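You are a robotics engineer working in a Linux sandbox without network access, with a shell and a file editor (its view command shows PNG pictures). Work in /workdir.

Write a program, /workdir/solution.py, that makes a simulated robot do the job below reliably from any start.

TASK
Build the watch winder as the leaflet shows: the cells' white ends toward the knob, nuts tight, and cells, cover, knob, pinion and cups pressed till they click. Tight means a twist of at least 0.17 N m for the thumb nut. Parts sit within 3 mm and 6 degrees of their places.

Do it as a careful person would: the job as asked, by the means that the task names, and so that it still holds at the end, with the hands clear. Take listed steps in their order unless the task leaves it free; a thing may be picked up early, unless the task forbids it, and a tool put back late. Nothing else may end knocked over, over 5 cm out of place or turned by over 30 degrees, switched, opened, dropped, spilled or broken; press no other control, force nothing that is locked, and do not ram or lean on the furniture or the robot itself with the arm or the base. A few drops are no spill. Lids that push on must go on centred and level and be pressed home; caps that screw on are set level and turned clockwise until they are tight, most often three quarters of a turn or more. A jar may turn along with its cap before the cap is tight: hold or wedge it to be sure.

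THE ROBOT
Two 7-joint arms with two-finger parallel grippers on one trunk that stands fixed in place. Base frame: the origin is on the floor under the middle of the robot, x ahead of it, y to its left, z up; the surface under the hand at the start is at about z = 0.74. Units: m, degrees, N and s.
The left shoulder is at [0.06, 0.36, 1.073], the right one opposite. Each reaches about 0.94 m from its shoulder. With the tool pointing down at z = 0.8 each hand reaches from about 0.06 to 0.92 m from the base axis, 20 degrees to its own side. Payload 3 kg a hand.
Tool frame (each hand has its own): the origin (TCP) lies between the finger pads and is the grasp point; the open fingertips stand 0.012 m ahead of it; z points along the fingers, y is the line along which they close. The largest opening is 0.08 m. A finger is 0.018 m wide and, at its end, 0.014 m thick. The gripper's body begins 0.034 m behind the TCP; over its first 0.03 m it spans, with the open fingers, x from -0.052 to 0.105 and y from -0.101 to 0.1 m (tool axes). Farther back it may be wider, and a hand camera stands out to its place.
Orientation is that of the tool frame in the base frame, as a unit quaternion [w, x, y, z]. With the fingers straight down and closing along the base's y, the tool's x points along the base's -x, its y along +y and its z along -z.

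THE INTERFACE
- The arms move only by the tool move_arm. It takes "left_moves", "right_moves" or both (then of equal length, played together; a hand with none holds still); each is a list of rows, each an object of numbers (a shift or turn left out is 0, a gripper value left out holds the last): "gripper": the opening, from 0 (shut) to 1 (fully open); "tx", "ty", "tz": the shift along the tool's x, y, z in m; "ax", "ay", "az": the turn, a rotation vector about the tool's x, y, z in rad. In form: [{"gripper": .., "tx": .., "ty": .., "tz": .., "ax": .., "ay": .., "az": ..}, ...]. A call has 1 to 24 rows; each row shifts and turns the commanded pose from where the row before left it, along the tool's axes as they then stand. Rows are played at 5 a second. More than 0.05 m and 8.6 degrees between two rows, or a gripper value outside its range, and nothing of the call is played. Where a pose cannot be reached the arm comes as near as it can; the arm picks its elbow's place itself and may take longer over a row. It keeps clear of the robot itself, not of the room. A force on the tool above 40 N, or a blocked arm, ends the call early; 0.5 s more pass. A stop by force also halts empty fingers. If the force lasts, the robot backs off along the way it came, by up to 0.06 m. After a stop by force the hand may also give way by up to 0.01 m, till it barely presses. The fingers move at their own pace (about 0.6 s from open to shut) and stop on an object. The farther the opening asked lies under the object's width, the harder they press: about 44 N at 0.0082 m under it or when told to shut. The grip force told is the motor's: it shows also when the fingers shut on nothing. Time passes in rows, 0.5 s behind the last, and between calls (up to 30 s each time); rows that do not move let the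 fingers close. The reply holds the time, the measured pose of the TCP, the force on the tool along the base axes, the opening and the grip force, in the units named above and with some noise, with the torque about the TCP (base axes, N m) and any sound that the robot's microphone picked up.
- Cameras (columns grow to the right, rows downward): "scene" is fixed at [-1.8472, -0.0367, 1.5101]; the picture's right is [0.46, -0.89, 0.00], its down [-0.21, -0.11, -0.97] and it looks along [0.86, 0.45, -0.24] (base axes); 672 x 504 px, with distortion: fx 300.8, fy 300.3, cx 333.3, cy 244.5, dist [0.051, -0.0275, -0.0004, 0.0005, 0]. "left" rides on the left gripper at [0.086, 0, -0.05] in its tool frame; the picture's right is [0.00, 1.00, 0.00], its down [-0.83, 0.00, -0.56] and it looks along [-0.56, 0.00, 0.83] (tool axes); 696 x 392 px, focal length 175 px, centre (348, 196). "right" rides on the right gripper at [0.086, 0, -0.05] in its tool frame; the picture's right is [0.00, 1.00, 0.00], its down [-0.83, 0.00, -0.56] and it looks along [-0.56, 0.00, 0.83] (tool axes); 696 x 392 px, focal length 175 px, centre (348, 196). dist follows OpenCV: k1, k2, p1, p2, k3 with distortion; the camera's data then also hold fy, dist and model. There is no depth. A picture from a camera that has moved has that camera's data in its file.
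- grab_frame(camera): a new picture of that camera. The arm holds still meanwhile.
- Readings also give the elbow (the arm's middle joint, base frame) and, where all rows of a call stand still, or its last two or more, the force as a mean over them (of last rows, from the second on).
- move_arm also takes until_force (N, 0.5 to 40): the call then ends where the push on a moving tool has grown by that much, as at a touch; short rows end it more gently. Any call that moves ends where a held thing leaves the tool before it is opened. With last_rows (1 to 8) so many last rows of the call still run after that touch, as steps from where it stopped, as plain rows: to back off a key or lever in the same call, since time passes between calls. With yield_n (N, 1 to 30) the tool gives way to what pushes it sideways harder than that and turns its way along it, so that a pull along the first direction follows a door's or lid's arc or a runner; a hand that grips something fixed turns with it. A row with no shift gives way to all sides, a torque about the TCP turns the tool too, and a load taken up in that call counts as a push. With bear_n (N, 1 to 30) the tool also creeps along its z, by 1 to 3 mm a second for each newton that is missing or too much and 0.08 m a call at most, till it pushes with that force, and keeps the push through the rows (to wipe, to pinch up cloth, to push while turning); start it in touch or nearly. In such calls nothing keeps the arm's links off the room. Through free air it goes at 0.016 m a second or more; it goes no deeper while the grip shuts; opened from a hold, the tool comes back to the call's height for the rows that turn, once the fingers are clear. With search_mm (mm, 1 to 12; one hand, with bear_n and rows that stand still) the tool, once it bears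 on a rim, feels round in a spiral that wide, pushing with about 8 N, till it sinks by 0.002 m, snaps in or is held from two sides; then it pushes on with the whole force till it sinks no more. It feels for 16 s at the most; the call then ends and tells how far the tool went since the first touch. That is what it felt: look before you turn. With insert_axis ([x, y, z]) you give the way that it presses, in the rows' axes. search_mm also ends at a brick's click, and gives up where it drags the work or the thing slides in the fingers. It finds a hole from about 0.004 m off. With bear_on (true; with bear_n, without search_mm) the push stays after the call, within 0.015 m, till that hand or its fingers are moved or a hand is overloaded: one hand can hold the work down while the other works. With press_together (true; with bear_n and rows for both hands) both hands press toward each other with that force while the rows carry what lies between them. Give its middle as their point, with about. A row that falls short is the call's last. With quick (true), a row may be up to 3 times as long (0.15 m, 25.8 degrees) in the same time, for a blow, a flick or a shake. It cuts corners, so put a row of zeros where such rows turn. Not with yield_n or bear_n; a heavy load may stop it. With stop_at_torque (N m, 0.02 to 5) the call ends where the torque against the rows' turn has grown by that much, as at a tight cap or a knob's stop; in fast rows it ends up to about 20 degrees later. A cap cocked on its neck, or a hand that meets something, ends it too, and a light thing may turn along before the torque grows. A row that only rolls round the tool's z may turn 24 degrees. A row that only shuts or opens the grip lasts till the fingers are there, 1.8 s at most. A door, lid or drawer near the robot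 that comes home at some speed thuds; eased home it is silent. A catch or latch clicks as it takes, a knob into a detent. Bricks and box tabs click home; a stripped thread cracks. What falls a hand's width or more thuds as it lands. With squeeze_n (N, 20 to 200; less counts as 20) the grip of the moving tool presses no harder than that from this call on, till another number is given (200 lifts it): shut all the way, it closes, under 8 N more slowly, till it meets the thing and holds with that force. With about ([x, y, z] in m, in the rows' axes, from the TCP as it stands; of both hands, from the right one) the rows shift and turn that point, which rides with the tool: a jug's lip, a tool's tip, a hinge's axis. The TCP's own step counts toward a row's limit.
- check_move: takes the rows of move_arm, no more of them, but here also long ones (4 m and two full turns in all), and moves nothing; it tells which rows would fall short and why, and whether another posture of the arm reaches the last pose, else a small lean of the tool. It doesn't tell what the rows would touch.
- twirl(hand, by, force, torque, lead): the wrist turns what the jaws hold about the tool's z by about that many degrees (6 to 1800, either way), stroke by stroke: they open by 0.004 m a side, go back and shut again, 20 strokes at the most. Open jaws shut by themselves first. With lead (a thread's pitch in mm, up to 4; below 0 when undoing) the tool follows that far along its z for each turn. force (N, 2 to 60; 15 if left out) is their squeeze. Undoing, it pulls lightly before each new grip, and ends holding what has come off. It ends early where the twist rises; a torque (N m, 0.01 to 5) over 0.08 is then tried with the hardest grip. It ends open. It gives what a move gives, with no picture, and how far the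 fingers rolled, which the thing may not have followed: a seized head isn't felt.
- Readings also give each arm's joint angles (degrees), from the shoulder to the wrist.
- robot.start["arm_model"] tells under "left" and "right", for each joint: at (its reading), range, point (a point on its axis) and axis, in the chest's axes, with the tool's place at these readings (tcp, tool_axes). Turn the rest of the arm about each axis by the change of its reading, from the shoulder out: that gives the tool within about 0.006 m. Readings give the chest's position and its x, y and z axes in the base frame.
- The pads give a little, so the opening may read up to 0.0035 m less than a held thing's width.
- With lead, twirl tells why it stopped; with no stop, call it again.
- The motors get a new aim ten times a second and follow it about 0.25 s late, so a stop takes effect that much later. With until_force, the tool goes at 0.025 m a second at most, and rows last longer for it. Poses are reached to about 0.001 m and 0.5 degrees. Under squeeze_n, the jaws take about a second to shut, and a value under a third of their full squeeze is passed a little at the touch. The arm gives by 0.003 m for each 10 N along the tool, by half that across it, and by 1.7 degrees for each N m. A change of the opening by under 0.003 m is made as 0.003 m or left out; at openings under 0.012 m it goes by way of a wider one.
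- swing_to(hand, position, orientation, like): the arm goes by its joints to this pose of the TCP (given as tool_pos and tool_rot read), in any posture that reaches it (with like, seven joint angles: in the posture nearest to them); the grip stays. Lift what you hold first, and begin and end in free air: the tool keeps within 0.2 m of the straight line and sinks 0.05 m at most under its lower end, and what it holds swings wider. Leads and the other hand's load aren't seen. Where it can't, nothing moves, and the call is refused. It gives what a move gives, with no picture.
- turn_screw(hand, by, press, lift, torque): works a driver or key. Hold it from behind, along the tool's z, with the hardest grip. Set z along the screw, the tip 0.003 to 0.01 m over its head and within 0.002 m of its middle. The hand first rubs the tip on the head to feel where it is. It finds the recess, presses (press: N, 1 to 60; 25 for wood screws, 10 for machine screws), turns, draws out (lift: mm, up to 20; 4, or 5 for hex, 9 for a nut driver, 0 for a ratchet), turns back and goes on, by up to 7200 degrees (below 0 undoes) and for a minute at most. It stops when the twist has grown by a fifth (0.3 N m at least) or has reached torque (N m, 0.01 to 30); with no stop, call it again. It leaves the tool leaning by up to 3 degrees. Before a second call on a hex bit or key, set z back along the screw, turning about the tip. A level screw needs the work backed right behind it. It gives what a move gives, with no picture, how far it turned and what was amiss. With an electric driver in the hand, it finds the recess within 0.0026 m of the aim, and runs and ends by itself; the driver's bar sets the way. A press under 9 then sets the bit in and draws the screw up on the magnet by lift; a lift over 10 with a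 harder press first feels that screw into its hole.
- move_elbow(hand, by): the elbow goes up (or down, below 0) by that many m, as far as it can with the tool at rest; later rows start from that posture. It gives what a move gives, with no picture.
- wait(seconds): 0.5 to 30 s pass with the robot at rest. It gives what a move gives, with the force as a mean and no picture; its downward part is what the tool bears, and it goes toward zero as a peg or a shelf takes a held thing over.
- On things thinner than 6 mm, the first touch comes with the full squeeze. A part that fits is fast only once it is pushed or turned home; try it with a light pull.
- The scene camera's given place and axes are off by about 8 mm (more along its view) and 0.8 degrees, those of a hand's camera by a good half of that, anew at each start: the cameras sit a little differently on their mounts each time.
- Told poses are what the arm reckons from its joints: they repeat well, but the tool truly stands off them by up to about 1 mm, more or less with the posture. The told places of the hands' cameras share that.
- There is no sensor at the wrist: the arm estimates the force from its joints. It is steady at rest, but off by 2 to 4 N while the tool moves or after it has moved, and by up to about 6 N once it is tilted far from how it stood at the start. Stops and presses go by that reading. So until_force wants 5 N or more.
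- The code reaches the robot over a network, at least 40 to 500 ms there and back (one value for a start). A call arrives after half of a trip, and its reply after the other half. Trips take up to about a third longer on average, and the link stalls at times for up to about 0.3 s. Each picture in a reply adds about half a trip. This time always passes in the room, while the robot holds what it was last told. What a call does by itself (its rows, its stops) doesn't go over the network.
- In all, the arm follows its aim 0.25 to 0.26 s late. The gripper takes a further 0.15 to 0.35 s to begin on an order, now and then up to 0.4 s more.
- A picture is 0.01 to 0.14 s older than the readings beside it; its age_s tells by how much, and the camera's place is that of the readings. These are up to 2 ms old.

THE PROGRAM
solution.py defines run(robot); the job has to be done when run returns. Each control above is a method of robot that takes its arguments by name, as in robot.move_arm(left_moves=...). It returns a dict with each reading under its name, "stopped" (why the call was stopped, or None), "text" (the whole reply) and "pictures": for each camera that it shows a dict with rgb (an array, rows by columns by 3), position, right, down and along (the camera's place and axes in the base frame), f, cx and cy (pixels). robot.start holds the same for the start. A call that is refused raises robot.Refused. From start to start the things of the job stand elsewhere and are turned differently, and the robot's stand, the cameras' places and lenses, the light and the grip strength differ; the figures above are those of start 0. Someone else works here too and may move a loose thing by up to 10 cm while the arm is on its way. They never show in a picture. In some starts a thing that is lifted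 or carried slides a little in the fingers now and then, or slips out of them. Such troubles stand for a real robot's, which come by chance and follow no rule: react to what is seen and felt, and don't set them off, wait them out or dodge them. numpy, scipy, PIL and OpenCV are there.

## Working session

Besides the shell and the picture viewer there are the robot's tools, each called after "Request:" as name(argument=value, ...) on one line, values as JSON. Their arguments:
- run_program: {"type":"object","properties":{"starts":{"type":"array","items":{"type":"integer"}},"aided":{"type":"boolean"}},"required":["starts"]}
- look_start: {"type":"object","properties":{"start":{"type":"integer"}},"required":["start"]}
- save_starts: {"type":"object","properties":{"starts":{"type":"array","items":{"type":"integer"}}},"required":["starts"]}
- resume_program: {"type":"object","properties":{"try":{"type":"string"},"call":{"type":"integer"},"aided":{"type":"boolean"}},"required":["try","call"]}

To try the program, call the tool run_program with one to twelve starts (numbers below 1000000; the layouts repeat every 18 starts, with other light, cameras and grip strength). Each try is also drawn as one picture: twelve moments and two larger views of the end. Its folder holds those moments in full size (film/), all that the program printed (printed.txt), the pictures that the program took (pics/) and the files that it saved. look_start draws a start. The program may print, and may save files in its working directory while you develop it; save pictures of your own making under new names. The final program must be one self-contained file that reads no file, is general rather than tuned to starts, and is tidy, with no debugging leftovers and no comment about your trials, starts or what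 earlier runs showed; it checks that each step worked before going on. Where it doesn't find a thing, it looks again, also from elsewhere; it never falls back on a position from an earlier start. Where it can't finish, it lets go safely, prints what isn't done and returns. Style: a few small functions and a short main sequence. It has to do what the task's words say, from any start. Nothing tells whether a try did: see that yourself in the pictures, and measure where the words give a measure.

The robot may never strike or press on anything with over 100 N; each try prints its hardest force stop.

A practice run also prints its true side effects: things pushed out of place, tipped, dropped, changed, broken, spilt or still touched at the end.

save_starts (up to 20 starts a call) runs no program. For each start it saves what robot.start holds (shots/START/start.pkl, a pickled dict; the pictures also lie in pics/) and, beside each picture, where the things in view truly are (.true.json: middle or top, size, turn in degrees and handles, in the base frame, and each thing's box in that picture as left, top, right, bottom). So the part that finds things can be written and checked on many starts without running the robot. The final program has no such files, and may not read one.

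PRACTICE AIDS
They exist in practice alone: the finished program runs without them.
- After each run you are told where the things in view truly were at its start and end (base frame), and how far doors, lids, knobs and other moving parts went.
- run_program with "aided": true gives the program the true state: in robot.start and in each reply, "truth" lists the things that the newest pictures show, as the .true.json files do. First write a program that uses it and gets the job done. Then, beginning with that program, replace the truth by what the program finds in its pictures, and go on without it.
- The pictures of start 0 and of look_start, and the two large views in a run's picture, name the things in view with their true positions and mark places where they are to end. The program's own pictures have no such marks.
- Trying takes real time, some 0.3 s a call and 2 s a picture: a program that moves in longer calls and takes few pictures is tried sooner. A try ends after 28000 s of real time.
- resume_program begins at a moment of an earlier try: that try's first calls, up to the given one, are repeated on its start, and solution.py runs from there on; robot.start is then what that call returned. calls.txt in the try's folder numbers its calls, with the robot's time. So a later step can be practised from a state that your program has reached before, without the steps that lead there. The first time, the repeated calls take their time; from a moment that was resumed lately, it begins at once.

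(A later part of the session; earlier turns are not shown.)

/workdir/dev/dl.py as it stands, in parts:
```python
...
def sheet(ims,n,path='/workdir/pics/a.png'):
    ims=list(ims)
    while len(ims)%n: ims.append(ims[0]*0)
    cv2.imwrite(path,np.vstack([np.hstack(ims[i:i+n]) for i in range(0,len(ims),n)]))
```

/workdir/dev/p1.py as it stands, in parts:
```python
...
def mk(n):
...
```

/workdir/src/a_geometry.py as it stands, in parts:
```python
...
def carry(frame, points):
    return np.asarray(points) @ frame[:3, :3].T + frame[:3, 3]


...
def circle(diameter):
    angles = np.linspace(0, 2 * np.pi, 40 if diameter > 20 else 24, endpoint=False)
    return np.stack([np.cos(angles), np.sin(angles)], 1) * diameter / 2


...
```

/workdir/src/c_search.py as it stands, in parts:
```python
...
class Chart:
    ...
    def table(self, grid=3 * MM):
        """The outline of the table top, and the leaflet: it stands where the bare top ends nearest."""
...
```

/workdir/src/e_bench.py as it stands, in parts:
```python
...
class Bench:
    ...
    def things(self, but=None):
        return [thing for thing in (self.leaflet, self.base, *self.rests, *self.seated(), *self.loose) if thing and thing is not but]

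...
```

```bash
cd /workdir; cat src/d_arm.py src/e_bench.py src/f_plans.py
```

```text
# ---------------------------------------------------------------- the arms

def hand_pose(position, yaw, lean=(0, 0, 0)):
    """The tool pointing down at a yaw, then leaned by a rotation vector in degrees."""
    return pose(position, turn=Rotation.from_rotvec(lean, degrees=True).as_matrix() @ pose(yaw=yaw)[:3, :3] @ DOWN)


def lean_of(tool):
    axis = np.cross([0, 0, -1], tool[:3, 2])
    return unit(axis) * np.degrees(np.arctan2(np.linalg.norm(axis), -tool[2, 2]))


def at_height(tool, height):
    return raised(tool, height - tool[2, 3])


class Arm:
    """An arm with its gripper, its camera and the grasp in which it holds something."""

    def __init__(self, robot, name, side):
        self.robot, self.name, self.side = robot, name, side
        self.shoulder = np.array([0.06, 0.36 * side, 1.073])
        self.parking = hand_pose((0.35, 0.55 * side, 1.05), 0)
        self.mount, self.grasp, self.clicked = np.eye(4), None, False
        self.read(robot.start)

    def read(self, reply):
        w, x, y, z = reply[f"{self.name}_tool_rot"]
        self.tool = pose(reply[f"{self.name}_tool_pos"], turn=Rotation.from_quat([x, y, z, w]).as_matrix())
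        self.opening, self.stopped = reply[f"{self.name}_grip_width"], reply.get("stopped") or ""
        self.clicked |= "snap" in reply.get("text", "")

    def easy_yaw(self, point):
        """The tool's yaw over a point with the last joint in the middle of its range."""
        return np.degrees(np.arctan2(point[1] - self.shoulder[1], point[0] - self.shoulder[0])) - 45 * self.side

    def wrist_turn(self, tool):
        return wrap(yaw_of(tool[:3, :3] @ DOWN) - self.easy_yaw(tool[:3, 3]))

    def strain(self, tool):
        """How near a pose is to the limits of the wrist, the stretch and the way across the body; 1 is at them."""
        flange = tool[:3, 3] - 0.2104 * tool[:3, 2] - self.shoulder
        stretch = np.hypot(flange @ tool[:3, 2], np.linalg.norm(np.cross(flange, tool[:3, 2])) - 0.088)
        turn = abs(self.wrist_turn(tool)) + 0.5 * np.linalg.norm(lean_of(tool))
        return np.array([turn / 152, abs(stretch - 0.468) / 0.24, max(0, -self.side * tool[1, 3] / 0.26)])

    def path(self, start, target, step):
        """Poses on the straight way to the target, turning the way that the wrist allows."""
        ends = np.array([[*end[:3, 3], self.wrist_turn(end) + self.easy_yaw(end[:3, 3]), *lean_of(end)] for end in (start, target)])
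        change = ends[1] - ends[0]
        count = int(max(np.linalg.norm(change[:3]) / step, np.linalg.norm(change[3:]) / 8)) + 1
        return [hand_pose(state[:3], state[3], state[4:]) for state in np.linspace(*ends, count + 1)]

    def play(self, rows, **options):
        """Plays rows; tells whether nothing stopped the arm."""
        self.read(self.robot.move_arm(**{f"{self.name}_moves": rows}, **options))
        if self.grasp and "left the tool" in self.stopped:
            raise Trouble(f"the {self.grasp.thing.kind.name} slipped out of the fingers")
        return not self.stopped

    def move(self, target, step=0.04, opening=None, **options):
        poses, rows = self.path(self.tool, target, step), []
        for before, after in zip(poses, poses[1:]):
            shift = np.linalg.inv(before) @ after
            values = [*shift[:3, 3], *Rotation.from_matrix(shift[:3, :3]).as_rotvec()]
            rows.append(dict(zip(("tx", "ty", "tz", "ax", "ay", "az"), map(float, values))))
        if opening is not None:
            rows[0]["gripper"] = opening / 0.08
        return all(self.play(rows[first:first + 24], **options) for first in range(0, len(rows), 24))

    def go(self, target, **options):
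        """A move through free air, which has to arrive."""
        for _ in range(2):
            if not self.move(target, **options):
                break
            if np.abs(self.tool - target)[:3, 3].max() < 8 * MM and np.abs(self.tool - target).max() < 0.05:
                return
            self.read(self.robot.move_elbow(hand=self.name, by=0.3))
        raise Trouble(f"the {self.name} arm did not get where it was sent")

    def settle(self, target):
        """Corrects what the joints leave over at the target."""
        for _ in range(5):
            if apart(self.tool, target) < 0.3 * MM or not self.move(target):
                break

    def feel(self, goal, beyond=4 * MM):
        """Goes down toward the goal till something bears; returns the height that is left."""
        self.move(raised(goal, -beyond), step=2 * MM, until_force=6)
        return self.tool[2, 3] - goal[2, 3]

    def bear(self, goal, force, rows, **options):
        """Pushes down with a force; returns the height that is left."""
        self.play([{}] * rows, bear_n=force, **options)
        return self.tool[2, 3] - goal[2, 3]

    def grip(self, opening):
        self.play([{"gripper": opening / 0.08}], squeeze_n=200)

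    def look(self):
        return View(self.robot.grab_frame(camera=self.name)["pictures"][self.name], self)


# ---------------------------------------------------------------- the bench and the ways over it

TRAVEL = TABLE + 0.15


class Bench:
    """The arms and what is known of the table and the things on it."""

    def __init__(self, robot):
        self.arms = [Arm(robot, "left", 1), Arm(robot, "right", -1)]
        self.table = self.leaflet = self.base = None
        self.rests, self.loose, self.done, self.surveys = [], [], [], 0

    def seated(self):
        return [Thing(seat.kind, seat.on(self.base.pose)) for seat in self.done]

    def things(self, but=None):
        return [thing for thing in (self.leaflet, self.base, *self.rests, *self.seated(), *self.loose) if thing and thing is not but]

    def allows(self, arm, tool, opening=0.08, but=None, limit=1.0, margin=3 * MM):
        """Whether the arm reaches the pose with its hand clear of all things but one."""
        hand = Thing(hand_shape(round(opening / MM), camera=True), tool)
        return arm.strain(tool).max() < limit and not any(hand.touches(thing, margin) for thing in self.things(but))

    def travel(self, arm, target, opening=None):
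        """Takes the hand up, across and down to the target, with the other arm out of the way."""
        for other in self.arms:
            if other is not arm and target is not arm.parking and apart(other.tool, other.parking) > 0.02:
                self.travel(other, other.parking)
        start, end = (at_height(tool, max(tool[2, 3], TRAVEL)) for tool in (arm.tool, target))
        way = [end]
        if not all(self.allows(arm, tool, limit=1.03) for tool in arm.path(start, end, 0.03)[1:-1]):
            way = [pose((0.55 - tool[0, 3], 0, 0)) @ tool for tool in (start, end)] + way
        if start[2, 3] > arm.tool[2, 3] + 5 * MM:
            arm.go(start)
        for tool in way:
            arm.go(tool, opening=opening)
        if end[2, 3] > target[2, 3] + 5 * MM:
            arm.go(target)

    def park(self):
        for arm in self.arms:
            self.travel(arm, arm.parking)


# ---------------------------------------------------------------- looking round

def look_from(bench, arm, tools):
    views = []
    for tool in tools:
        if bench.allows(arm, tool, margin=15 * MM):
            bench.travel(arm, tool, opening=0.08)
            views.append(arm.look())
    return views


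def sweep(bench, arm, rows):
    """Views of the arm's half of the table; each survey takes them from other places."""
    shift = (0, 0.05, -0.04)[bench.surveys % 3]
    places = [(x, (y + shift) * arm.side, TABLE + 0.19) for k, x in enumerate(rows) for y in (0.42, 0.14)[::(-1) ** k]]
    return look_from(bench, arm, [hand_pose(place, 0) for place in places])


def calibrate(bench, arm, marks):
    """Fits the camera's mount to views of large things from several sides."""
    outward = np.append((bench.base.place - arm.shoulder)[:2], 0)
    stretch, outward = min(np.linalg.norm(outward), 0.74), unit(outward)
    yaw, lean = arm.easy_yaw(bench.base.place) + 45 * arm.side, 25 * np.cross((0, 0, 1), outward)
    for back in np.arange(0, 0.3, 0.02):
        tools = [at_height(hand_pose(arm.shoulder + outward * (stretch - back - more), yaw + turn, lean * leaned), TRAVEL)
                 for more, turn, leaned in ((0, -90, 0), (0, 0, 0), (0, 90, 0), (0.08, 0, 0), (0.05, 0, 1))]
        if all(bench.allows(arm, tool, margin=15 * MM) for tool in tools):
            break
    views = look_from(bench, arm, tools)
    for reaches in ((10, 6, 4), (6, 3, 2, 1.5)):
        agreement = refine(marks, views, (5, 5, 0, 0, 0, 3), marks, reaches, mount_play=(5, 5, 5, 1, 1, 1))
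    if agreement < 0.4:
        arm.mount = np.eye(4)
        raise Trouble(f"the {arm.name} camera's pictures do not agree")


def take_stock(bench, views, kinds):
    """Finds the leaflet, the base, the rests and the parts that are still to be fitted, large things first."""
    bench.table, bench.leaflet = Chart(views).table()
    chart = Chart(views, bench.table, [bench.leaflet])
    if not (bench.done and measure(bench.base, views, bench.seated()) > 0.5):
        bench.base = next(iter(chart.find(BASE, [bench.leaflet], 1)), None)
    if not bench.base:
        raise Trouble("the base is not to be seen")
    bench.loose, bench.rests = [], [rest for rest in bench.rests if rest.kind is BRIDGE_REST]
    bench.rests += chart.find(CELL_REST, [bench.leaflet, bench.base], 1)
    for kind in kinds:
        wanted = sum(seat.kind is kind for seat in SEATS[len(bench.done):])
        bench.loose += chart.find(kind, [thing for thing in bench.things() if thing.kind is not BRIDGE_REST], wanted)
    for bridge in (thing for thing in bench.loose if thing.kind is BRIDGE):
        bench.rests = [rest for rest in bench.rests if rest.kind is CELL_REST] + [Thing(BRIDGE_REST, at_height(bridge.pose, TABLE))]


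def survey(bench):
    """Looks over the whole table: the near half first, which tells where the leaflet stands."""
    bench.surveys += 1
    views = [view for arm in bench.arms for view in sweep(bench, arm, (0.42, 0.58))]
    bench.leaflet = bench.leaflet or Chart(views).table()[1]
    views += [view for arm in bench.arms[::-1] for view in sweep(bench, arm, (0.71, 0.82))]
    for arm in bench.arms:
        if np.allclose(arm.mount, np.eye(4)):
            take_stock(bench, views, (BRIDGE, COVER, CUP))
            calibrate(bench, arm, [bench.base, *bench.loose])
    take_stock(bench, views, PARTS)


def update_around(bench, view, place):
    """Follows the loose things near a place that are no longer where they were."""
    chart = None
    for thing in bench.loose:
        if np.linalg.norm(thing.place - place) < 0.14 and view.frames(view.project(thing.place), 10):
            others = bench.things(but=thing)
            trial = Thing(thing.kind, thing.pose)
            if measure(trial, [view], others) < 0.5:
                chart = chart or Chart([view], bench.table, [bench.leaflet], place[:2] - 0.25, place[:2] + 0.25)
                trial = next(iter(chart.find(thing.kind, [other for other in others if other.kind is not BRIDGE_REST], 1)), thing)
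            thing.pose = trial.pose


def locate_base(bench, views, load=()):
    """Measures the base anew; if it has been moved, searches for it in the same views."""
    base, blockers = bench.base, [*bench.seated(), *bench.loose, *load]
    trial = Thing(BASE, base.pose)
    if measure(trial, views, blockers) < 0.55:
        chart = Chart(views[:1], bench.table, [bench.leaflet, *load], base.place[:2] - 0.25, base.place[:2] + 0.25)
        trial = next(iter(chart.find(BASE, [bench.leaflet], 1)), None)
        if not trial:
            raise Trouble("the base is not where it was")
        trial.pose = trial.pose @ pose(yaw=180 * (trial.pose[:3, 0] @ base.pose[:3, 0] < 0))
    moved, base.pose = apart(base.pose, trial.pose), trial.pose
    return moved


# ---------------------------------------------------------------- choosing grasps and places

LEANS = (0, 10, -10, 20, -20, 30, -30, 42, -42)


@dataclass(eq=False)
class Grasp:
    """An arm's hold on a thing: the tool's pose in the thing's frame and the width between the pads."""

    arm: Arm
    thing: Thing
    offset: np.ndarray
    width: float

    @property
    def tool(self):
        return self.thing.pose @ self.offset

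    @property
    def load(self):
        return Thing(self.thing.kind, self.arm.tool @ np.linalg.inv(self.offset))


def effort(arm, tool):
    return (arm.strain(tool) ** 4).sum() + 0.3 * (apart(arm.tool, arm.parking) < 0.02)


def leaned(place, yaw, lean):
    """A tool leaned about its closing axis, raised so that the fingers' corners come no lower."""
    turn = np.radians(lean)
    lift = (12 * np.cos(turn) + 9 * abs(np.sin(turn)) - 12) * MM
    return raised(hand_pose(np.array(place) * MM, yaw) @ twist((0, 0, 0, 0, turn, 0)), lift)


def grasps(bench, thing, leans=(0,)):
    """The grasps that reach the thing and are clear of all else, the upright and easy ones first."""
    kind = thing.kind
    for lean in leans:
        offsets = [leaned((0, 0, kind.grip), yaw, lean) for yaw in range(0, 360, 90 if kind.period else 15)]
        choices = [Grasp(arm, thing, offset, kind.width(offset[:3, 1])) for arm in bench.arms for offset in offsets]
        for grasp in sorted(choices, key=lambda grasp: effort(grasp.arm, grasp.tool)):
            if grasp.width < 0.065 and bench.allows(grasp.arm, grasp.tool, grasp.width + 10 * MM, but=thing):
                yield grasp


def seatings(bench, grasp, seat):
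    """The turns of a grasped part at which the arm reaches its seat with the fingers across the base, easiest first."""
    tools = {turn: seat.on(bench.base.pose) @ pose(yaw=turn) @ grasp.offset for turn in range(0, 360, seat.kind.period or 15)}
    return sorted((effort(grasp.arm, tool), turn) for turn, tool in tools.items()
                  if abs(tool[:3, 1] @ bench.base.pose[:3, 1]) > 0.999 and grasp.arm.strain(tool).max() < 1)


def direct_grasp(bench, thing, seat):
    """The easiest upright grasp that takes the thing to its seat, if there is one."""
    rated = [(effort(grasp.arm, grasp.tool) + cost, grasp) for grasp in grasps(bench, thing) for cost, _ in seatings(bench, grasp, seat)[:1]]
    return min(rated, key=lambda pair: pair[0])[1] if rated else None


def free_spots(bench, thing, keep_clear):
    """Places on the table with room for the thing and the fingers, the nearest first."""
    spots = np.array(list(itertools.product(np.arange(0.3, 0.85, 0.015), np.arange(-0.55, 0.55, 0.015), [TABLE])))
    spots = spots[bench.table.holds(spots + (0, 0, 0.01), -thing.kind.size - 0.03)]
    others = [*bench.things(but=thing), *keep_clear]
    room = cKDTree(np.vstack([carry(other.pose, other.kind.cloud)[:, :2] for other in others])).query(spots[:, :2])[0]
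    for other in others:
        room[other.kind.solids[0].holds(carry(np.linalg.inv(other.pose), spots), 5 * MM)] = 0
    shortfall = np.maximum(thing.kind.size + 0.035 - room, 0)
    order = np.argsort(np.linalg.norm(spots - thing.place, axis=1) + 30 * shortfall)
    return spots[order[shortfall[order] < 0.025]]


def stopover(bench, grasp, seat=None, keep_clear=()):
    """A pose on the table to which the grasp can take its thing, and from which that can go to its seat."""
    arm, kind = grasp.arm, grasp.thing.kind
    takers = [other for other in bench.arms if not seat or reaches_over(other, seat.on(bench.base.pose)[:3, 3])]
    for spot in free_spots(bench, grasp.thing, keep_clear):
        if any(reaches_over(other, spot, 0.9) for other in takers):
            places = [pose(spot, yaw) for yaw in range(0, 360, 30)]
            for place in sorted(places, key=lambda place: effort(arm, place @ grasp.offset))[:6]:
                if bench.allows(arm, place @ grasp.offset, grasp.width + 10 * MM, but=grasp.thing, limit=0.95, margin=8 * MM):
                    was, grasp.thing.pose = grasp.thing.pose, place
                    onward = not seat or direct_grasp(bench, grasp.thing, seat)
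                    grasp.thing.pose = was
                    if onward:
                        return place
    raise Trouble(f"there is no room to set the {kind.name} down")


def reaches_over(arm, point, limit=0.99):
    return arm.strain(hand_pose(point + (0, 0, 0.02), arm.easy_yaw(point))).max() < limit


def workable(bench, base, spare=0.0):
    """Whether an upright hand reaches each seat of a base in this pose and can turn there clear of the leaflet."""
    places = np.array([seat.on(base)[:3, 3] for seat in SEATS])
    feet = carry(np.linalg.inv(bench.leaflet.pose), places) * (1, 1, 0)
    return (not LEAFLET.solids[0].holds(feet, 0.08 + spare).any()
            and all(any(reaches_over(arm, place, 0.98 - spare / 0.24) for arm in bench.arms) for place in places))


def base_route(bench):
    """Poses along which to slide the base to a workable place, and the loose things that lie in that way."""
    start, others = np.array([*bench.base.place[:2], yaw_of(bench.base.pose)]), bench.things(but=bench.base)
    points = np.vstack([carry(other.pose, other.kind.cloud) for other in others])
    owners = np.repeat(np.arange(len(others)), [len(other.kind.cloud) for other in others])
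    near = (np.linalg.norm(points - bench.base.place, axis=1) < 0.35) & (points[:, 2] < TABLE + 0.04)
    points, owners, best = points[near], owners[near], (np.inf, None, None)
    for change in itertools.product(np.arange(-0.15, 0.01, 0.01), np.arange(-0.1, 0.11, 0.02), range(-90, 91, 10)):
        cost = np.linalg.norm(np.multiply(change, (1, 1, 0.0015)))
        if cost < best[0]:
            route = [pose((x, y, TABLE), yaw) for x, y, yaw in np.linspace(start, start + change, 9)[1:]]
            swept = np.any([(abs(carry(np.linalg.inv(step), points)[:, :2]) < (0.12, 0.063)).all(1) for step in route], 0)
            in_way = [others[owner] for owner in set(owners[swept])]
            cost += sum(0.1 if thing in bench.loose and thing.kind is not BRIDGE else np.inf for thing in in_way)
            if cost < best[0] and workable(bench, route[-1], spare=0.012):
                best = cost, route, in_way
    if not best[1]:
        raise Trouble("there is no room to draw the base within reach")
    return best[1:]


def base_grasp(bench, route):
    """A grasp of the base, by the motor's pocket and the front edge, that can follow the route."""
    for lean, yaw, arm in itertools.product((0, 3, -3, 6, -6), (0, 180), bench.arms):
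        offset = leaned((0, -23.5, BASE.grip + 6 - 12), yaw, lean) @ pose((0, 0, -6 * MM))
        if all(bench.allows(arm, step @ offset, 0.071, but=bench.base) for step in (bench.base.pose, *route)):
            return Grasp(arm, bench.base, offset, 0.0625)
    raise Trouble("no hand gets hold of the base")
```

```bash
cd /workdir; cat dev/build.sh dev/dl.py dev/p1.py; echo ------; cat dev/x0.py; echo -----; cat dev/s6.py; echo ----; cat dev/x3.py; ls dev runs
```

```text
#!/bin/sh
# build.sh [extra files]: solution.py = src + extras
cd /workdir && cat src/*.py "$@" > solution.py && python3 -c "import ast;ast.parse(open('/workdir/solution.py').read())" && wc -l solution.py
import glob,pickle,types,json,time,os
import numpy as np
np.set_printoptions(precision=2,suppress=True,linewidth=220)
SRC=''.join(open(f).read() for f in sorted(glob.glob('/workdir/src/*.py')))
exec(compile(SRC,'SRC','exec'),globals())
class FakeArm:
    def __init__(s,name): s.name=name; s.mount=np.eye(4)
def mkview(pic,arm):
    arm.tool=pose(pic['tool_pos'],turn=pic['tool_R']); arm.opening=pic['grip']; v=View(pic,arm); v.pic=pic; return v
def loadset(run):
    arms={h:FakeArm(h) for h in ('left','right')}; V={}
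    for f in sorted(glob.glob(f'/workdir/runs/{run}/v_*.pkl')):
        n=os.path.basename(f)[2:-4]; V[n]=mkview(pickle.load(open(f,'rb')),arms[n.split('_')[0]])
    truth={}
    for v in V.values():
        for t in v.pic['truth']: truth[(t['name'],tuple(t['centre']))]=t
    return arms,V,list(truth.values())
RUNS=[os.path.basename(p) for p in sorted(glob.glob('/workdir/runs/00[67]_*'))]
def mstr(m): return np.r_[m[:3,3]*1000,Rotation.from_matrix(m[:3,:3]).as_rotvec(degrees=True)]
def pstr(T): return np.r_[T[:3,3]*1000,Rotation.from_matrix(T[:3,:3]).as_euler('xyz',degrees=True)]
def overlay(view,things,blockers=(),sz=380,pad=6):
    P=[outline(t,view,blockers)[1] for t in things]; uv=np.vstack(P)
    if len(uv)==0: return np.zeros((sz,sz,3),np.uint8)
    c=(uv.min(0)+uv.max(0))/2; r=(uv.max(0)-uv.min(0)).max()/2+pad; k=sz/(2*r)
    M=np.array([[k,0,sz/2-k*c[0]],[0,k,sz/2-k*c[1]]])
    im=cv2.warpAffine(view.image[...,::-1].astype(np.uint8),M,(sz,sz),flags=cv2.INTER_CUBIC)
    for q in uv@M[:,:2].T+M[:,2]: cv2.circle(im,(int(q[0]*16),int(q[1]*16)),10,(0,255,0),-1,cv2.LINE_AA,4)
    return im
def sheet(ims,n,path='/workdir/pics/a.png'):
    ims=list(ims)
    while len(ims)%n: ims.append(ims[0]*0)
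    cv2.imwrite(path,np.vstack([np.hstack(ims[i:i+n]) for i in range(0,len(ims),n)]))
from dl import *
import sys
class FR:
    start={f'{h}_{k}':v for h,s in(('left',1),('right',-1)) for k,v in dict(tool_rot=[0,0,1,0],tool_pos=[0.35,0.55*s,1.05],grip_width=0.08).items()}
KD={k.name:k for k in[BASE,LEAFLET,CELL_REST,*PARTS]}
def mk(n):
    c,T=pickle.load(open(f'lay_{n}.pkl','rb')); b=Bench(FR()); b.table=Solid(c[:4]/MM,c[4:]/MM)
    for name,p in T:
        t=Thing(KD[name],p)
        if name=='leaflet': b.leaflet=t
        elif name=='base': b.base=t
        elif name=='cell rest': b.rests.append(t)
        else: b.loose.append(t)
        if name=='bridge': b.rests.append(Thing(BRIDGE_REST,at_height(p,TABLE)))
        if 'watch' in name: t.pose=t.pose@pose(yaw=np.random.rand()*360)
        if name=='knob' and n==10: t.pose=pose((0.335,-0.525,TABLE))
    return b
def dry(b):
    out=[]
    def shift(t,seat=None,kc=()):
        g=next(grasps(b,t,LEANS),None)
        if g is None: out.append(f'NOGRASP {t.kind.name} {t.place[:2]}'); return
        p=stopover(b,g,seat,kc); out.append(f'[{t.kind.name} {g.arm.name[0]} lean{np.linalg.norm(lean_of(g.tool)):.0f} {t.place[:2]}>{p[:2,3]}]'); t.pose=p
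    if not workable(b,b.base.pose):
        t0=time.time(); route,way=base_route(b); g=base_grasp(b,route)
        out.append(f'BASE {pstr(b.base.pose)[[0,1,5]].round()}>{pstr(route[-1])[[0,1,5]].round()} {g.arm.name} lean{np.linalg.norm(lean_of(g.tool)):.0f} {time.time()-t0:.1f}s')
        for t in way: shift(t,None,[Thing(BASE,s) for s in route])
        b.base.pose=route[-1]
    for seat in SEATS:
        c=[t for t in b.loose if t.kind is seat.kind]; t=c[0]
        g=direct_grasp(b,t,seat)
        if not g: shift(t,seat); g=direct_grasp(b,t,seat)
        out.append(g.arm.name[0] if g else 'FAIL'); b.loose.remove(t); b.done.append(seat)
    return out
if __name__=='__main__':
  for n in [0,1,2,3,4,5,7,10,11,13,14,17]:
    t0=time.time()
    try: print(n,' '.join(dry(mk(n))),round(time.time()-t0))
    except Trouble as e: print(n,'TROUBLE',e)
------


import pickle
np.set_printoptions(precision=2,suppress=True,linewidth=200)
TRUTH={}
def note_truth(reply):
    d={}
    for t in reply.get('truth') or []: d.setdefault(t['name'],[]).append(t)
    TRUTH.update(d)
def snap(arm,name):
    rep=arm.robot.grab_frame(camera=arm.name); note_truth(rep); pic=dict(rep['pictures'][arm.name])
    pic.update(tool_pos=arm.tool[:3,3],tool_R=arm.tool[:3,:3],truth=rep.get('truth'),grip=arm.opening)
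    pickle.dump(pic,open(f'v_{arm.name}_{name}.pkl','wb')); cv2.imwrite(f'v_{arm.name}_{name}.png',pic['rgb'][:,:,::-1])
    return View(pic,arm)
def aimcam(arm,c,yaw,pitch,d):
    R=pose(yaw=yaw)[:3,:3]@Rotation.from_euler('y',pitch,degrees=True).as_matrix()@DOWN
    return pose(np.array(c)-R@np.array([-0.563,0,0.826])*d-R@np.array([0.086,0,-0.05]),turn=R)
def park(arm): arm.move(raised(arm.tool,0.98-arm.tool[2,3])); arm.move(hand_pose((0.42,0.42*arm.side,1.0),0))
def calib(arm,b):
    sh=arm.shoulder[:2]; d=b[:2,3]-sh; r=np.linalg.norm(d); c=sh+d*min(1,0.74/r); az=arm.azimuth(b[:3,3]); u=d/r; vs=[]
    arm.move(hand_pose([*c,0.97],az))
    for k,y in enumerate([-90,0,90]): arm.move(hand_pose([*c,0.89],az+y)); vs.append(snap(arm,f'c{k}'))
    arm.move(hand_pose([*(c-u*0.08),0.87],az)); vs.append(snap(arm,'c3'))
    arm.move(hand_pose([*(c-u*0.05),0.89],az,25*np.array([-u[1],u[0],0]))); vs.append(snap(arm,'c4'))
    base=Thing(BASE,b.copy())
    a=refine([base],vs,(5,5,3,0.2,0.2,3),reaches=(10,6,3,2,1.5),mount_play=(5,5,5,1,1,1))
    print(arm.name,'cal',a,base.pose[:3,3]*1000,yaw_of(base.pose),repr(arm.mount.round(6).tolist()))
    return base
def tpose(t): return pose([*t['centre'][:2],t['foot_top_z'][0]],t['yaw'])
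MR=np.array([[0.999963, 0.004404, 0.007426, 5.7e-05], [-0.004443, 0.999977, 0.005147, -0.000505], [-0.007403, -0.00518, 0.999959, 0.002964], [0.0, 0.0, 0.0, 1.0]])
ML=np.array([[0.999966, 0.00726, -0.003943, -0.000714], [-0.00728, 0.999961, -0.005055, -0.00242], [0.003907, 0.005084, 0.999979, -0.00359], [0.0, 0.0, 0.0, 1.0]])
def pstr(T): return np.r_[T[:3,3]*1000,Rotation.from_matrix(T[:3,:3]).as_euler('xyz',degrees=True)]
import re
def extra(arm):
    return ' | '.join(l for l in arm.text.split('\n') if not re.match(r'(left|right|clock|chest)',l)).replace('the force on the tool changed by as much as was asked; the commanded pose now lies on the row\'s line, as far along as the tool got','TOUCH')[:400]
def say(arm,what,ref):
    d=np.linalg.inv(ref)@arm.tool
    print(f'  {what}: d',(arm.tool[:3,3]-ref[:3,3])*1000,'F',arm.force.round(0),'w %.1f'%(arm.opening*1000),extra(arm))
N=[0]
SEATED=[]
def pick(arm,kind,p,yaw,h,w,force=200,name=None):
    t=Thing(kind,p.copy()); c=t.pose[:3,3]; g=hand_pose(c+[0,0,h*MM],yaw)
    arm.move(raised(arm.tool,max(0,0.90-arm.tool[2,3])))
    top=hand_pose((*c[:2],0.90),yaw); arm.move(top@pose((-0.086,0,0)),opening=0.08)
    arm.move(hand_pose((*c[:2],0.82),yaw)@pose((-0.086,0,0))); v1=arm.look()
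    arm.move(hand_pose((*c[:2],0.82),yaw)); v2=arm.look()
    a=refine([t],[v1,v2],(2,2,1,0.01,0.01,2 if kind in(CELL,COVER,MOTOR,BRIDGE) else 0.01))
    print(kind.name,'fit',round(a,2),pstr(np.linalg.inv(p)@t.pose))
    t.pose[2,3]=p[2,3]
    if kind in(CELL,COVER,MOTOR,BRIDGE): yaw+=wrap(yaw_of(t.pose)-yaw_of(p))
    g=hand_pose(t.pose[:3,3]+[0,0,h*MM],yaw)
    arm.move(raised(g,0.03),opening=(w+10)*MM); arm.move(raised(g,0.004),step=0.01,until_force=8); arm.settle(g)
    arm.grip(0,force); say(arm,'grip',g)
    held=np.linalg.inv(arm.tool)@t.pose; held[1,3]=0
    if kind in(CELL,COVER,MOTOR,BRIDGE): held[:3,:3]=np.round(held[:3,:3])
    arm.move(raised(arm.tool,0.02),step=0.01); arm.move(raised(arm.tool,0.90-arm.tool[2,3]))
    return held
def place(arm,base,kind,held,xyz,yaw,entry,press,w,off=(0,0)):
    """yaw: tool yaw relative to base"""
    def goal():
        g=hand_pose((0,0,0),yaw_of(base.pose)+yaw); g[:3,3]=carry(base.pose,(np.array(xyz)+[*off,0])*MM)-g[:3,:3]@held[:3,3]; return g
    g=goal(); arm.move(raised(g,0.90-g[2,3])); arm.move(raised(g,(entry+12)*MM)); N[0]+=1
    v=snap(arm,f'{N[0]}_over'); old=base.pose.copy(); a=refine([base],[v],(2,2,0.3,0.01,0.01,1),[Thing(kind,arm.tool@held)]+[Thing(k,base.pose@pose(np.array(p)*MM)) for k,p in SEATED])
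    t=Thing(kind,arm.tool@held); b=refine([t],[v],(1,1,0.3,0.3,0.3,1))
    print('  base',round(a,2),pstr(np.linalg.inv(old)@base.pose),'inhand',round(b,2),pstr(np.linalg.inv(arm.tool@held)@t.pose))
    g=goal(); arm.settle(raised(g,(entry+3)*MM)); say(arm,'above',g)
    arm.move(raised(g,-0.004),step=0.002,until_force=6); say(arm,'touch',g)
    return g
def press(arm,g,n,rows=6,**kw):
    arm.play([{}]*rows,bear_n=n,**kw); say(arm,f'bear{n}{kw}',g)
def release(arm,g,w):
    arm.grip((w+6)*MM); say(arm,'open',g); arm.move(raised(arm.tool,0.03),step=0.01); N[0]+=1; snap(arm,f'{N[0]}_done')
def tell(name,base):
    print(end='')
    for t in TRUTH.get(name,[]):
        q=carry(np.linalg.inv(base.pose),[*t['centre'][:2],t['foot_top_z'][0]])*1000
        if abs(q[:2]).max()<130: print('  TRUE',name,q[:2].round(1),[round(z*1000-740) for z in t['foot_top_z']],'yaw',round(wrap(t['yaw']-yaw_of(base.pose))),'tilt',t['tilt'])
def setup(robot):
    L,R=Arm(robot,'left',1),Arm(robot,'right',-1); note_truth(robot.start); L.mount,R.mount=ML,MR
    return L,R,Thing(BASE,pose((0.5099,-0.11465,0.7402),91.45))
def choose(arm,base,p,xyz,opts=(0,180),rel=None):
    """returns pick yaw, place yaw rel. base"""
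    best=None
    for d in opts:
        py=yaw_of(p)+d if rel is None else arm.azimuth(p[:3,3])-45*arm.side
        c=max(abs(arm.wrist_turn(hand_pose(p[:3,3],py))),abs(arm.wrist_turn(hand_pose(carry(base.pose,np.array(xyz)*MM),yaw_of(base.pose)+d))))
        if best is None or c<best[0]: best=(c,py,d)
    return best[1:]
def do(arm,base,kind,p,h,w,xyz,entry,opts=(0,180),force=200,off=(0,0)):
    py,d=choose(arm,base,p,xyz,opts,None if kind in(CELL,COVER,MOTOR,BRIDGE,WATCH) else 1)
    held=pick(arm,kind,p,py,h,w,force)
    g=place(arm,base,kind,held,xyz,d,entry,0,w,off); SEATED.append((kind,xyz)); return g
LOG=open('log.txt','w'); CALLS=[0]
_read=Arm.read
def read2(self,reply):
    _read(self,reply); self.joints=np.array(reply[f'{self.name}_joint angles']); self.elbow=np.array(reply[f'{self.name}_elbow'])
    LOG.write(f"{reply['clock']:.1f} {self.name[0]} {(self.tool[:3,3]*1000).round(1)} yaw {yaw_of(self.tool[:3,:3]@DOWN):.1f} j {self.joints.round(0)} el {(self.elbow*1000).round(0)} F {self.force.round(0)} w {self.opening*1000:.1f} {self.stopped} {extra(self)}\n"); LOG.flush()
Arm.read=read2
-----
from cal2 import *
import sys
M=pickle.load(open('mounts.pkl','rb'))
KINDS=[(BASE,1,'winder base'),(BRIDGE,1,'brass bridge'),(COVER,1,'cell cover'),(CELL_REST,1,''),(CUP,2,'watch cup'),(LARGE_GEAR,2,'large gear'),(GOLD_WATCH,1,'gold watch'),(SILVER_WATCH,1,'silver watch'),(CELL,2,'cell'),(MOTOR,1,'motor'),(NUT,2,'thumb nut'),(PINION,1,'red pinion'),(SPACER,2,'spacer'),(SMALL_GEAR,2,'small gear'),(KNOB,1,'speed knob')]
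def load(run,keys='s'):
    arms,V,truth=loadset(run)
    for h in arms: arms[h].mount=M[run,h]
    return [v for n,v in V.items() if n.split('_')[1][0] in keys],truth
def draw(ch,table,things,g=0.0022):
    a=ch.colours(0.012,g)[0]*[1,1,2]
    l=np.stack([a[...,2]+(2*a[...,0]+a[...,1])/3,a[...,2]+(-a[...,0]+a[...,1])/3,a[...,2]-(a[...,0]+2*a[...,1])/3],-1)
    im=np.ascontiguousarray(np.clip(np.exp(l)*120,0,255).astype(np.uint8)[...,::-1])
    cv2.polylines(im,[np.int32((table.corners[:4,:2]-ch.low)/g)],True,(255,0,0))
    for t in things:
        cv2.polylines(im,[cv2.convexHull(np.int32((carry(t.pose,t.kind.corners)[:,:2]-ch.low)/g+0.5))],True,(0,255,0))
        cv2.putText(im,t.kind.name[:7],np.int32((t.place[:2]-ch.low)/g+[8,-8]),0,0.35,(255,255,255))
    return im
def main(runs):
  R={k:[] for k,_,_ in KINDS}; t0=time.time(); ims=[]
  for run in runs:
    vs,truth=load(run); table,leaf=Chart(vs).table(); ch=Chart(vs,table,[leaf]); claimed=[leaf]
    for kind,n,name in KINDS:
        out=[]; F=ch.find(kind,claimed,n)
        for _,t,s,a in F[:n+1]:
            p=t.place[:2].copy(); y=yaw_of(t.pose)
            near=min(truth,key=lambda t:np.linalg.norm(p-t['centre'][:2])); d=np.linalg.norm(p-near['centre'][:2])*1000
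            tag=('ok%.0f'%d+('/%.0f'%wrap(y-near['yaw'],kind.period) if kind.period else '') if near['name']==name else near['name'][:4]) if d<25 else '?'
            out.append(f'{s*100:.0f},{a*100:.0f}{tag}')
        claimed+=[f[1] for f in F[:n]]
        R[kind].append(' '.join(out))
    ims.append(draw(ch,table,claimed)); pickle.dump((table.corners,[(t.kind.name,t.pose) for t in claimed]),open(f'lay_{run[9:]}.pkl','wb'))
  for k in R:
    if k in(COVER,GOLD_WATCH,SILVER_WATCH,KNOB,SPACER,BRIDGE): print(k.name,' | '.join(R[k]))
  print(time.time()-t0); sheet([i[:,:400] for i in ims],6)
if __name__=='__main__':
  if len(sys.argv)>1:
    import cProfile,pstats; cProfile.run('main(RUNS[:1])','p.out'); pstats.Stats('p.out').sort_stats('tottime').print_stats(8)
  else: main(RUNS)
----
def run(robot):
    L,R=Arm(robot,'left',1),Arm(robot,'right',-1); note_truth(robot.start)
    B=tpose(TRUTH['winder base'][0]); y0=yaw_of(B)
    L.move(hand_pose((0.35,0.55,1.05),0)); A=R
    held=hand_pose((0,-0.0235,0.024),0,(0,-5,0) if y0>-25 else (0,0,0)); g=B@held
    A.move(raised(g,0.10),opening=0.071); A.settle(raised(g,0.03)); A.move(g,step=0.003,until_force=8); say(A,'down',g); A.grip(0); say(A,'grip',g); snap(A,'a')
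    goal=np.array([0.70,0.03,-90]) if y0<-25 else np.array([0.735,0.01,-90])
    for s in np.linspace([*B[:2,3],y0],goal,5)[1:]:
        P=pose((*s[:2],0.74),s[2]); A.move(P@held,step=0.008); say(A,'drag',P@held); A.play([{}]*3); print(A.force,A.text.split('right_ft_torque')[1][:22]); snap(A,'b'); t=TRUTH['winder base'][0]; print(s*[1000,1000,1],t['centre'],t['yaw'],t['tilt'])
    A.grip(0.071); A.move(raised(A.tool,0.04),step=0.01); A.move(raised(A.tool,0.1)); snap(A,'c'); print(TRUTH['winder base'][0])
dev:
build.sh
cal1.py
cal16r.npy
cal2.py
col.pkl
col.py
dl.py
efit.py
fd.py
lay_0.pkl
lay_1.pkl
lay_10.pkl
lay_11.pkl
lay_13.pkl
lay_14.pkl
lay_17.pkl
lay_2.pkl
lay_3.pkl
lay_4.pkl
lay_5.pkl
lay_7.pkl
m2.py
maps.py
meas.py
mounts.pkl
p.out
p1.py
r1.py
s1.py
s2.py
s3.py
s4.py
s5.py
s6.py
s7.py
s8.py
s9.py
t1.py
t2.py
t3.py
t4.py
tri.py
x0.py
x1.py
x2.py
x3.py
xlib.py

runs:
002_start16
003_start16
004_start16
005_start16
006_start0
006_start1
006_start2
006_start3
006_start4
006_start5
007_start10
007_start11
007_start13
007_start14
007_start17
007_start7
008_start16
009_start16
010_start16
011_start16
012_start16
013_start16
014_start16
015_start16
016_start16
017_start16
018_start16
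019_start16
020_start16
021_start16
022_start13
022_start7
023_start13
023_start7
```

View /workdir/start0/pics/000_right.png

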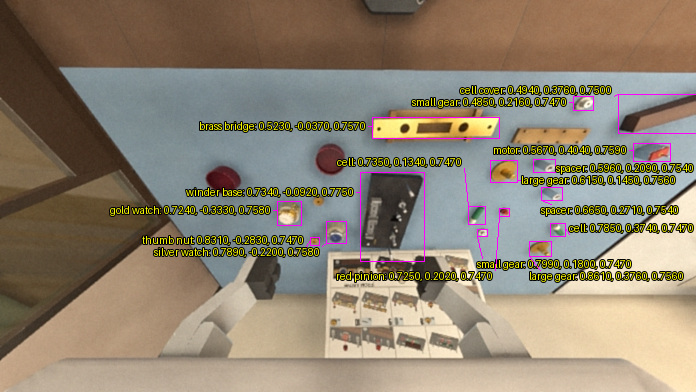

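```bash
cd /workdir/dev; cat > plot.py <<'EOF'
from p1 import *
def plot(b,extra=(),k=520,title=''):
    im=np.full((int(0.85*k),int(1.3*k),3),255,np.uint8)
    P=lambda p: np.int32(np.stack([(0.62-p[...,1])*k,(1.08-p[...,0])*k],-1))
    cv2.polylines(im,[P(b.table.corners[:4])],True,(255,0,0))
    for a in b.arms: cv2.circle(im,P(a.shoulder),int(0.785*k),(200,200,200))
    for t,c in [(t,(0,0,0)) for t in b.things()]+[(t,(0,0,255)) for t in extra]:
        for s in t.kind.solids: cv2.polylines(im,[cv2.convexHull(P(carry(t.pose,s.corners)))],True,c)
        if c==(0,0,0) and 'rest' not in t.kind.name: cv2.putText(im,t.kind.name[:6],P(t.place)+[8,-8],0,0.35,(0,128,0))
    cv2.putText(im,title,(5,20),0,0.7,(0,0,255)); return im
if __name__=='__main__':
    sheet([plot(mk(n),title=str(n)) for n in map(int,sys.argv[1:])],2)
EOF
python3 plot.py 0 2 7 13 14 17
```

```text
(no output)
```

View /workdir/pics/a.png

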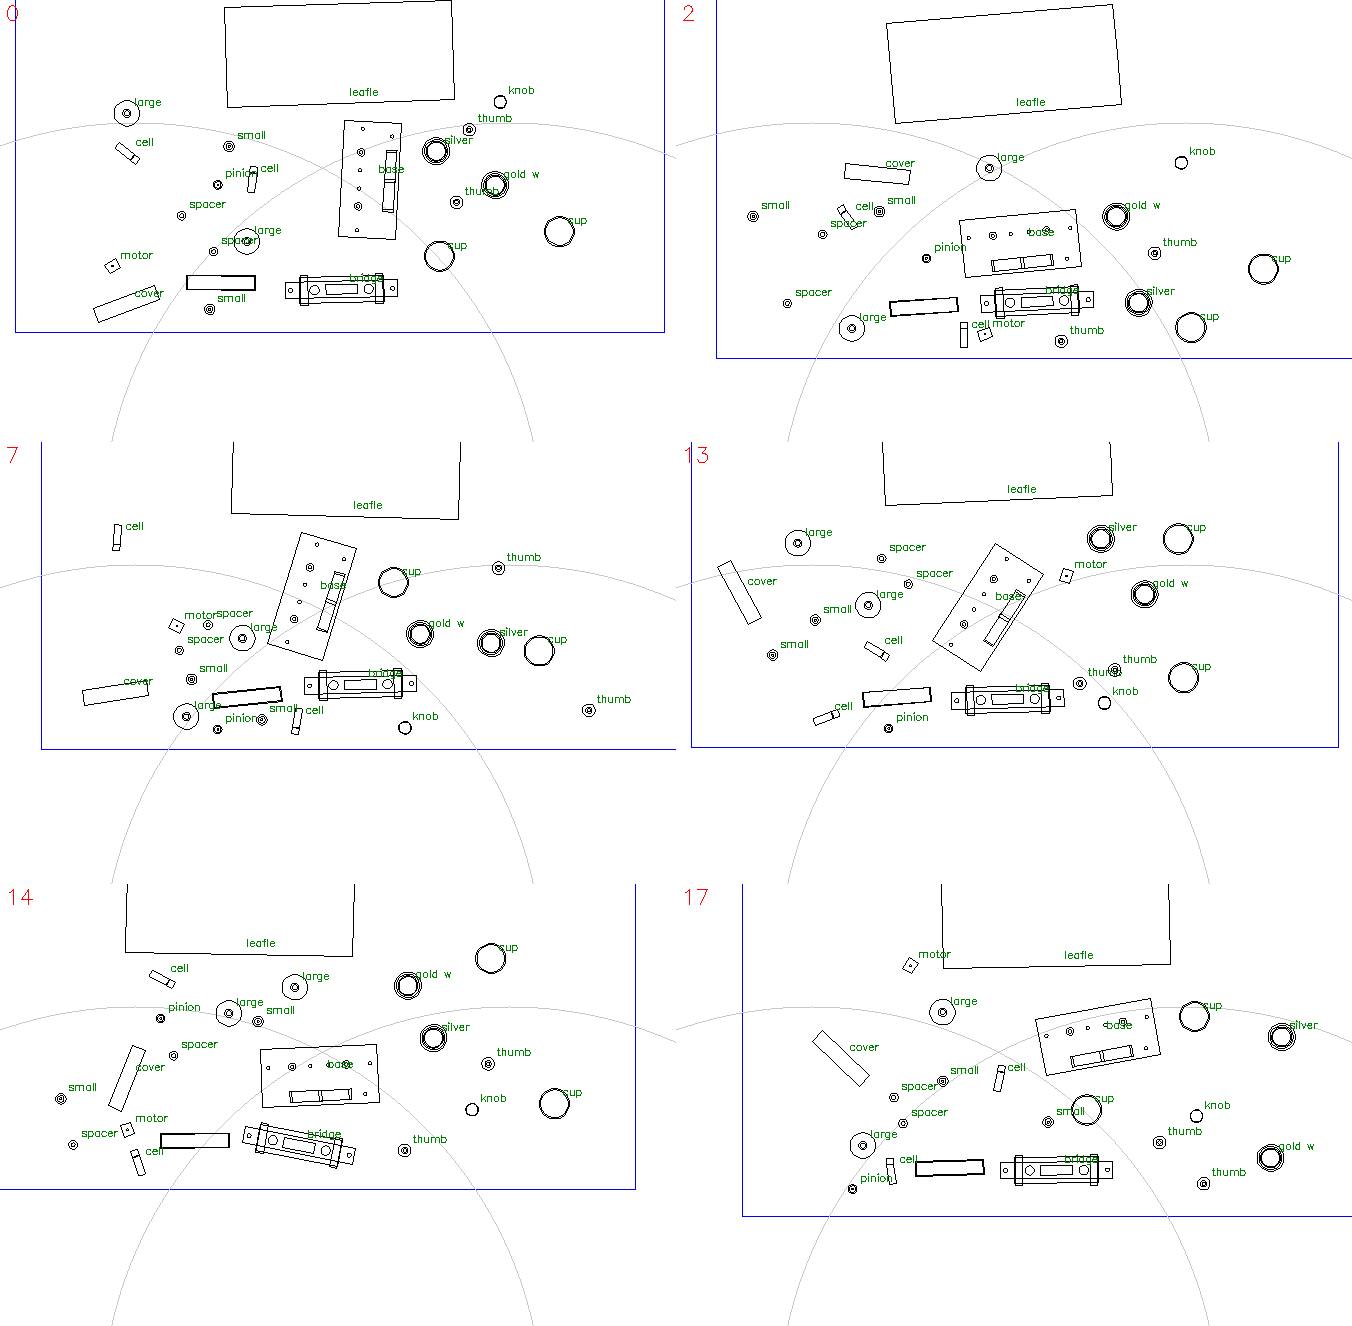

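```bash
cd /workdir; df -h . | tail -1; du -sh runs; cat dev/x2.py | head -60; ls runs/021_start16 runs/021_start16/pics | head -30; tail -5 runs/021_start16/calls.txt | cut -c1-300; grep -h -o "stopped[^\n]*" runs/02[01]_start16/log.txt | sort | uniq -c | head; tail -8 runs/021_start16/log.txt | cut -c1-420
```

```text
/dev/vda        252G  2.3G   79G   3% /
790M	runs
import time
def run(robot):
    L,R,base=setup(robot); c=R.tool[:3,3].copy(); mid=R.azimuth(c)+45; t0=time.time(); base.pose=pose((0.5103,-0.1156,0.7402),91.9)
    SEATED.extend([(COVER,(0,-38,22)),(KNOB,(86,-38,22)),(LARGE_GEAR,(52,20,36)),(LARGE_GEAR,(-52,20,36)),(SPACER,(98,20,22)),(SPACER,(-98,20,22)),(BRIDGE,(0,20,51)),(NUT,(-98,20,57)),(NUT,(98,20,57))])
    def call(what,rows,**kw):
        rep=robot.move_arm(right_moves=rows,**kw); R.read(rep)
        print(f'{what}',((R.tool[:3,3]-c)*1000).round(1),R.force.round(0),rep['right_ft_torque'][2],'w %.1f'%(R.opening*1000),R.squeeze,extra(R)[:60],rep['clock'],round(time.time()-t0),end=' ')
    def truth(): snap(R,'a'); print([(t['centre'][2],t['yaw']) for t in TRUTH['thumb nut'][:1]+TRUTH['winder base']])
    a=float(np.radians(23.9))
    R.grip(0.030); R.settle(hand_pose((*c[:2],R.tool[2,3]),mid-130))
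    for k in range(8):
        call('stroke',[dict(az=-a)]*11+[dict(gripper=0)]+[dict(az=a,tz=23.9/360*MM)]*11+[dict(gripper=0.375)],squeeze_n=200); print()
        R.move(hand_pose((*c[:2],c[2]-(k+1)*0.7*MM),mid-130))
    truth()
    call('back',[dict(az=-a)]*11+[dict(gripper=0)]+[{}]*3,squeeze_n=200); print()
    for k in range(6): call('hard',[dict(az=a/2)]*(3 if k<4 else 5)+[{}]*3); truth()
    R.read(robot.twirl(hand='right',by=120,force=60,torque=0.25,lead=1.0)); say(R,'twirl',pose(c)); truth()
    R.grip(0.034)
    R.move(raised(R.tool,0.03),step=0.01); R.move(raised(R.tool,0.05))
    g=do(R,base,CUP,pose((0.44,-0.439,0.74)),24,58,(52,20,59),10); press(R,g,28,10); release(R,g,58); tell('watch cup',base)
    g=do(R,base,WATCH,pose((0.636,-0.096,0.74),-66),39,44,(52,20,69),18); press(R,g,6,6); release(R,g,44); tell('silver watch',base)
runs/021_start16:
calls.txt
film
film.png
log.txt
pics
printed.txt
solution.py
v_right_1_over.pkl
v_right_1_over.png
v_right_2_done.pkl
v_right_2_done.png
v_right_3_over.pkl
v_right_3_over.png
v_right_4_done.pkl
v_right_4_done.png
v_right_a.pkl
v_right_a.png

runs/021_start16/pics:
540_right.json
540_right.png
543_right.json
543_right.png
545_right.json
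545_right.png
548_right.json
548_right.png
550_right.json
550_right.png
542 914.8 s move_arm
543 916.6 s move_arm
544 918.5 s move_arm
545 919.9 s move_arm
546 919.9 s grab_frame
     14 stopped i
      1 stopped: the twist at the wrist rose to the torque asked for
905.2 r [635.7 -96.  899.8] yaw -66.1 j [ 49.  29. -26. 108.  18.  47.  80.] el [ 231. -219. 1312.] F [-0.  1. -3.] w 47.6 None 
909.8 r [488.7 -64.9 899.8] yaw 91.9 j [ 34.  11.   0. 133.   0.  36. -57.] el [ 175. -281. 1368.] F [-0.  0. -3.] w 47.6 None 
910.7 r [488.9 -64.5 878.4] yaw 91.8 j [ 37.  13.  -3. 134.   1.  33. -58.] el [ 184. -270. 1361.] F [-1.  2. -2.] w 47.6 None 
911.6 r [488.8 -64.5 869.3] yaw 91.8 j [ 37.  15.  -3. 134.   1.  32. -58.] el [ 189. -267. 1358.] F [-2.  1. -2.] w 47.6 None 
914.8 r [489.5 -63.9 850.2] yaw 91.8 j [ 37.  17.  -2. 133.   1.  30. -58.] el [ 200. -259. 1350.] F [-1.  1. -2.] w 47.6 stopped in row 13 (right hand): the force on the tool changed by as much as was asked; the commanded pose now lies on the row's line, as far along as the tool got stopped in row 13 (right hand): TOUCH
916.6 r [489.4 -64.  850.1] yaw 91.9 j [ 37.  17.  -2. 133.   1.  30. -58.] el [ 200. -259. 1350.] F [-2.  1.  4.] w 47.6 None 
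918.5 r [489.2 -64.1 850.2] yaw 91.9 j [ 37.  17.  -2. 133.   1.  30. -58.] el [ 200. -259. 1350.] F [-1.  0. -2.] w 49.7 None 
919.9 r [488.5 -64.8 876.4] yaw 91.9 j [ 37.  14.  -2. 133.   1.  33. -58.] el [ 186. -270. 1361.] F [ 0.  2. -2.] w 49.7 None 
```

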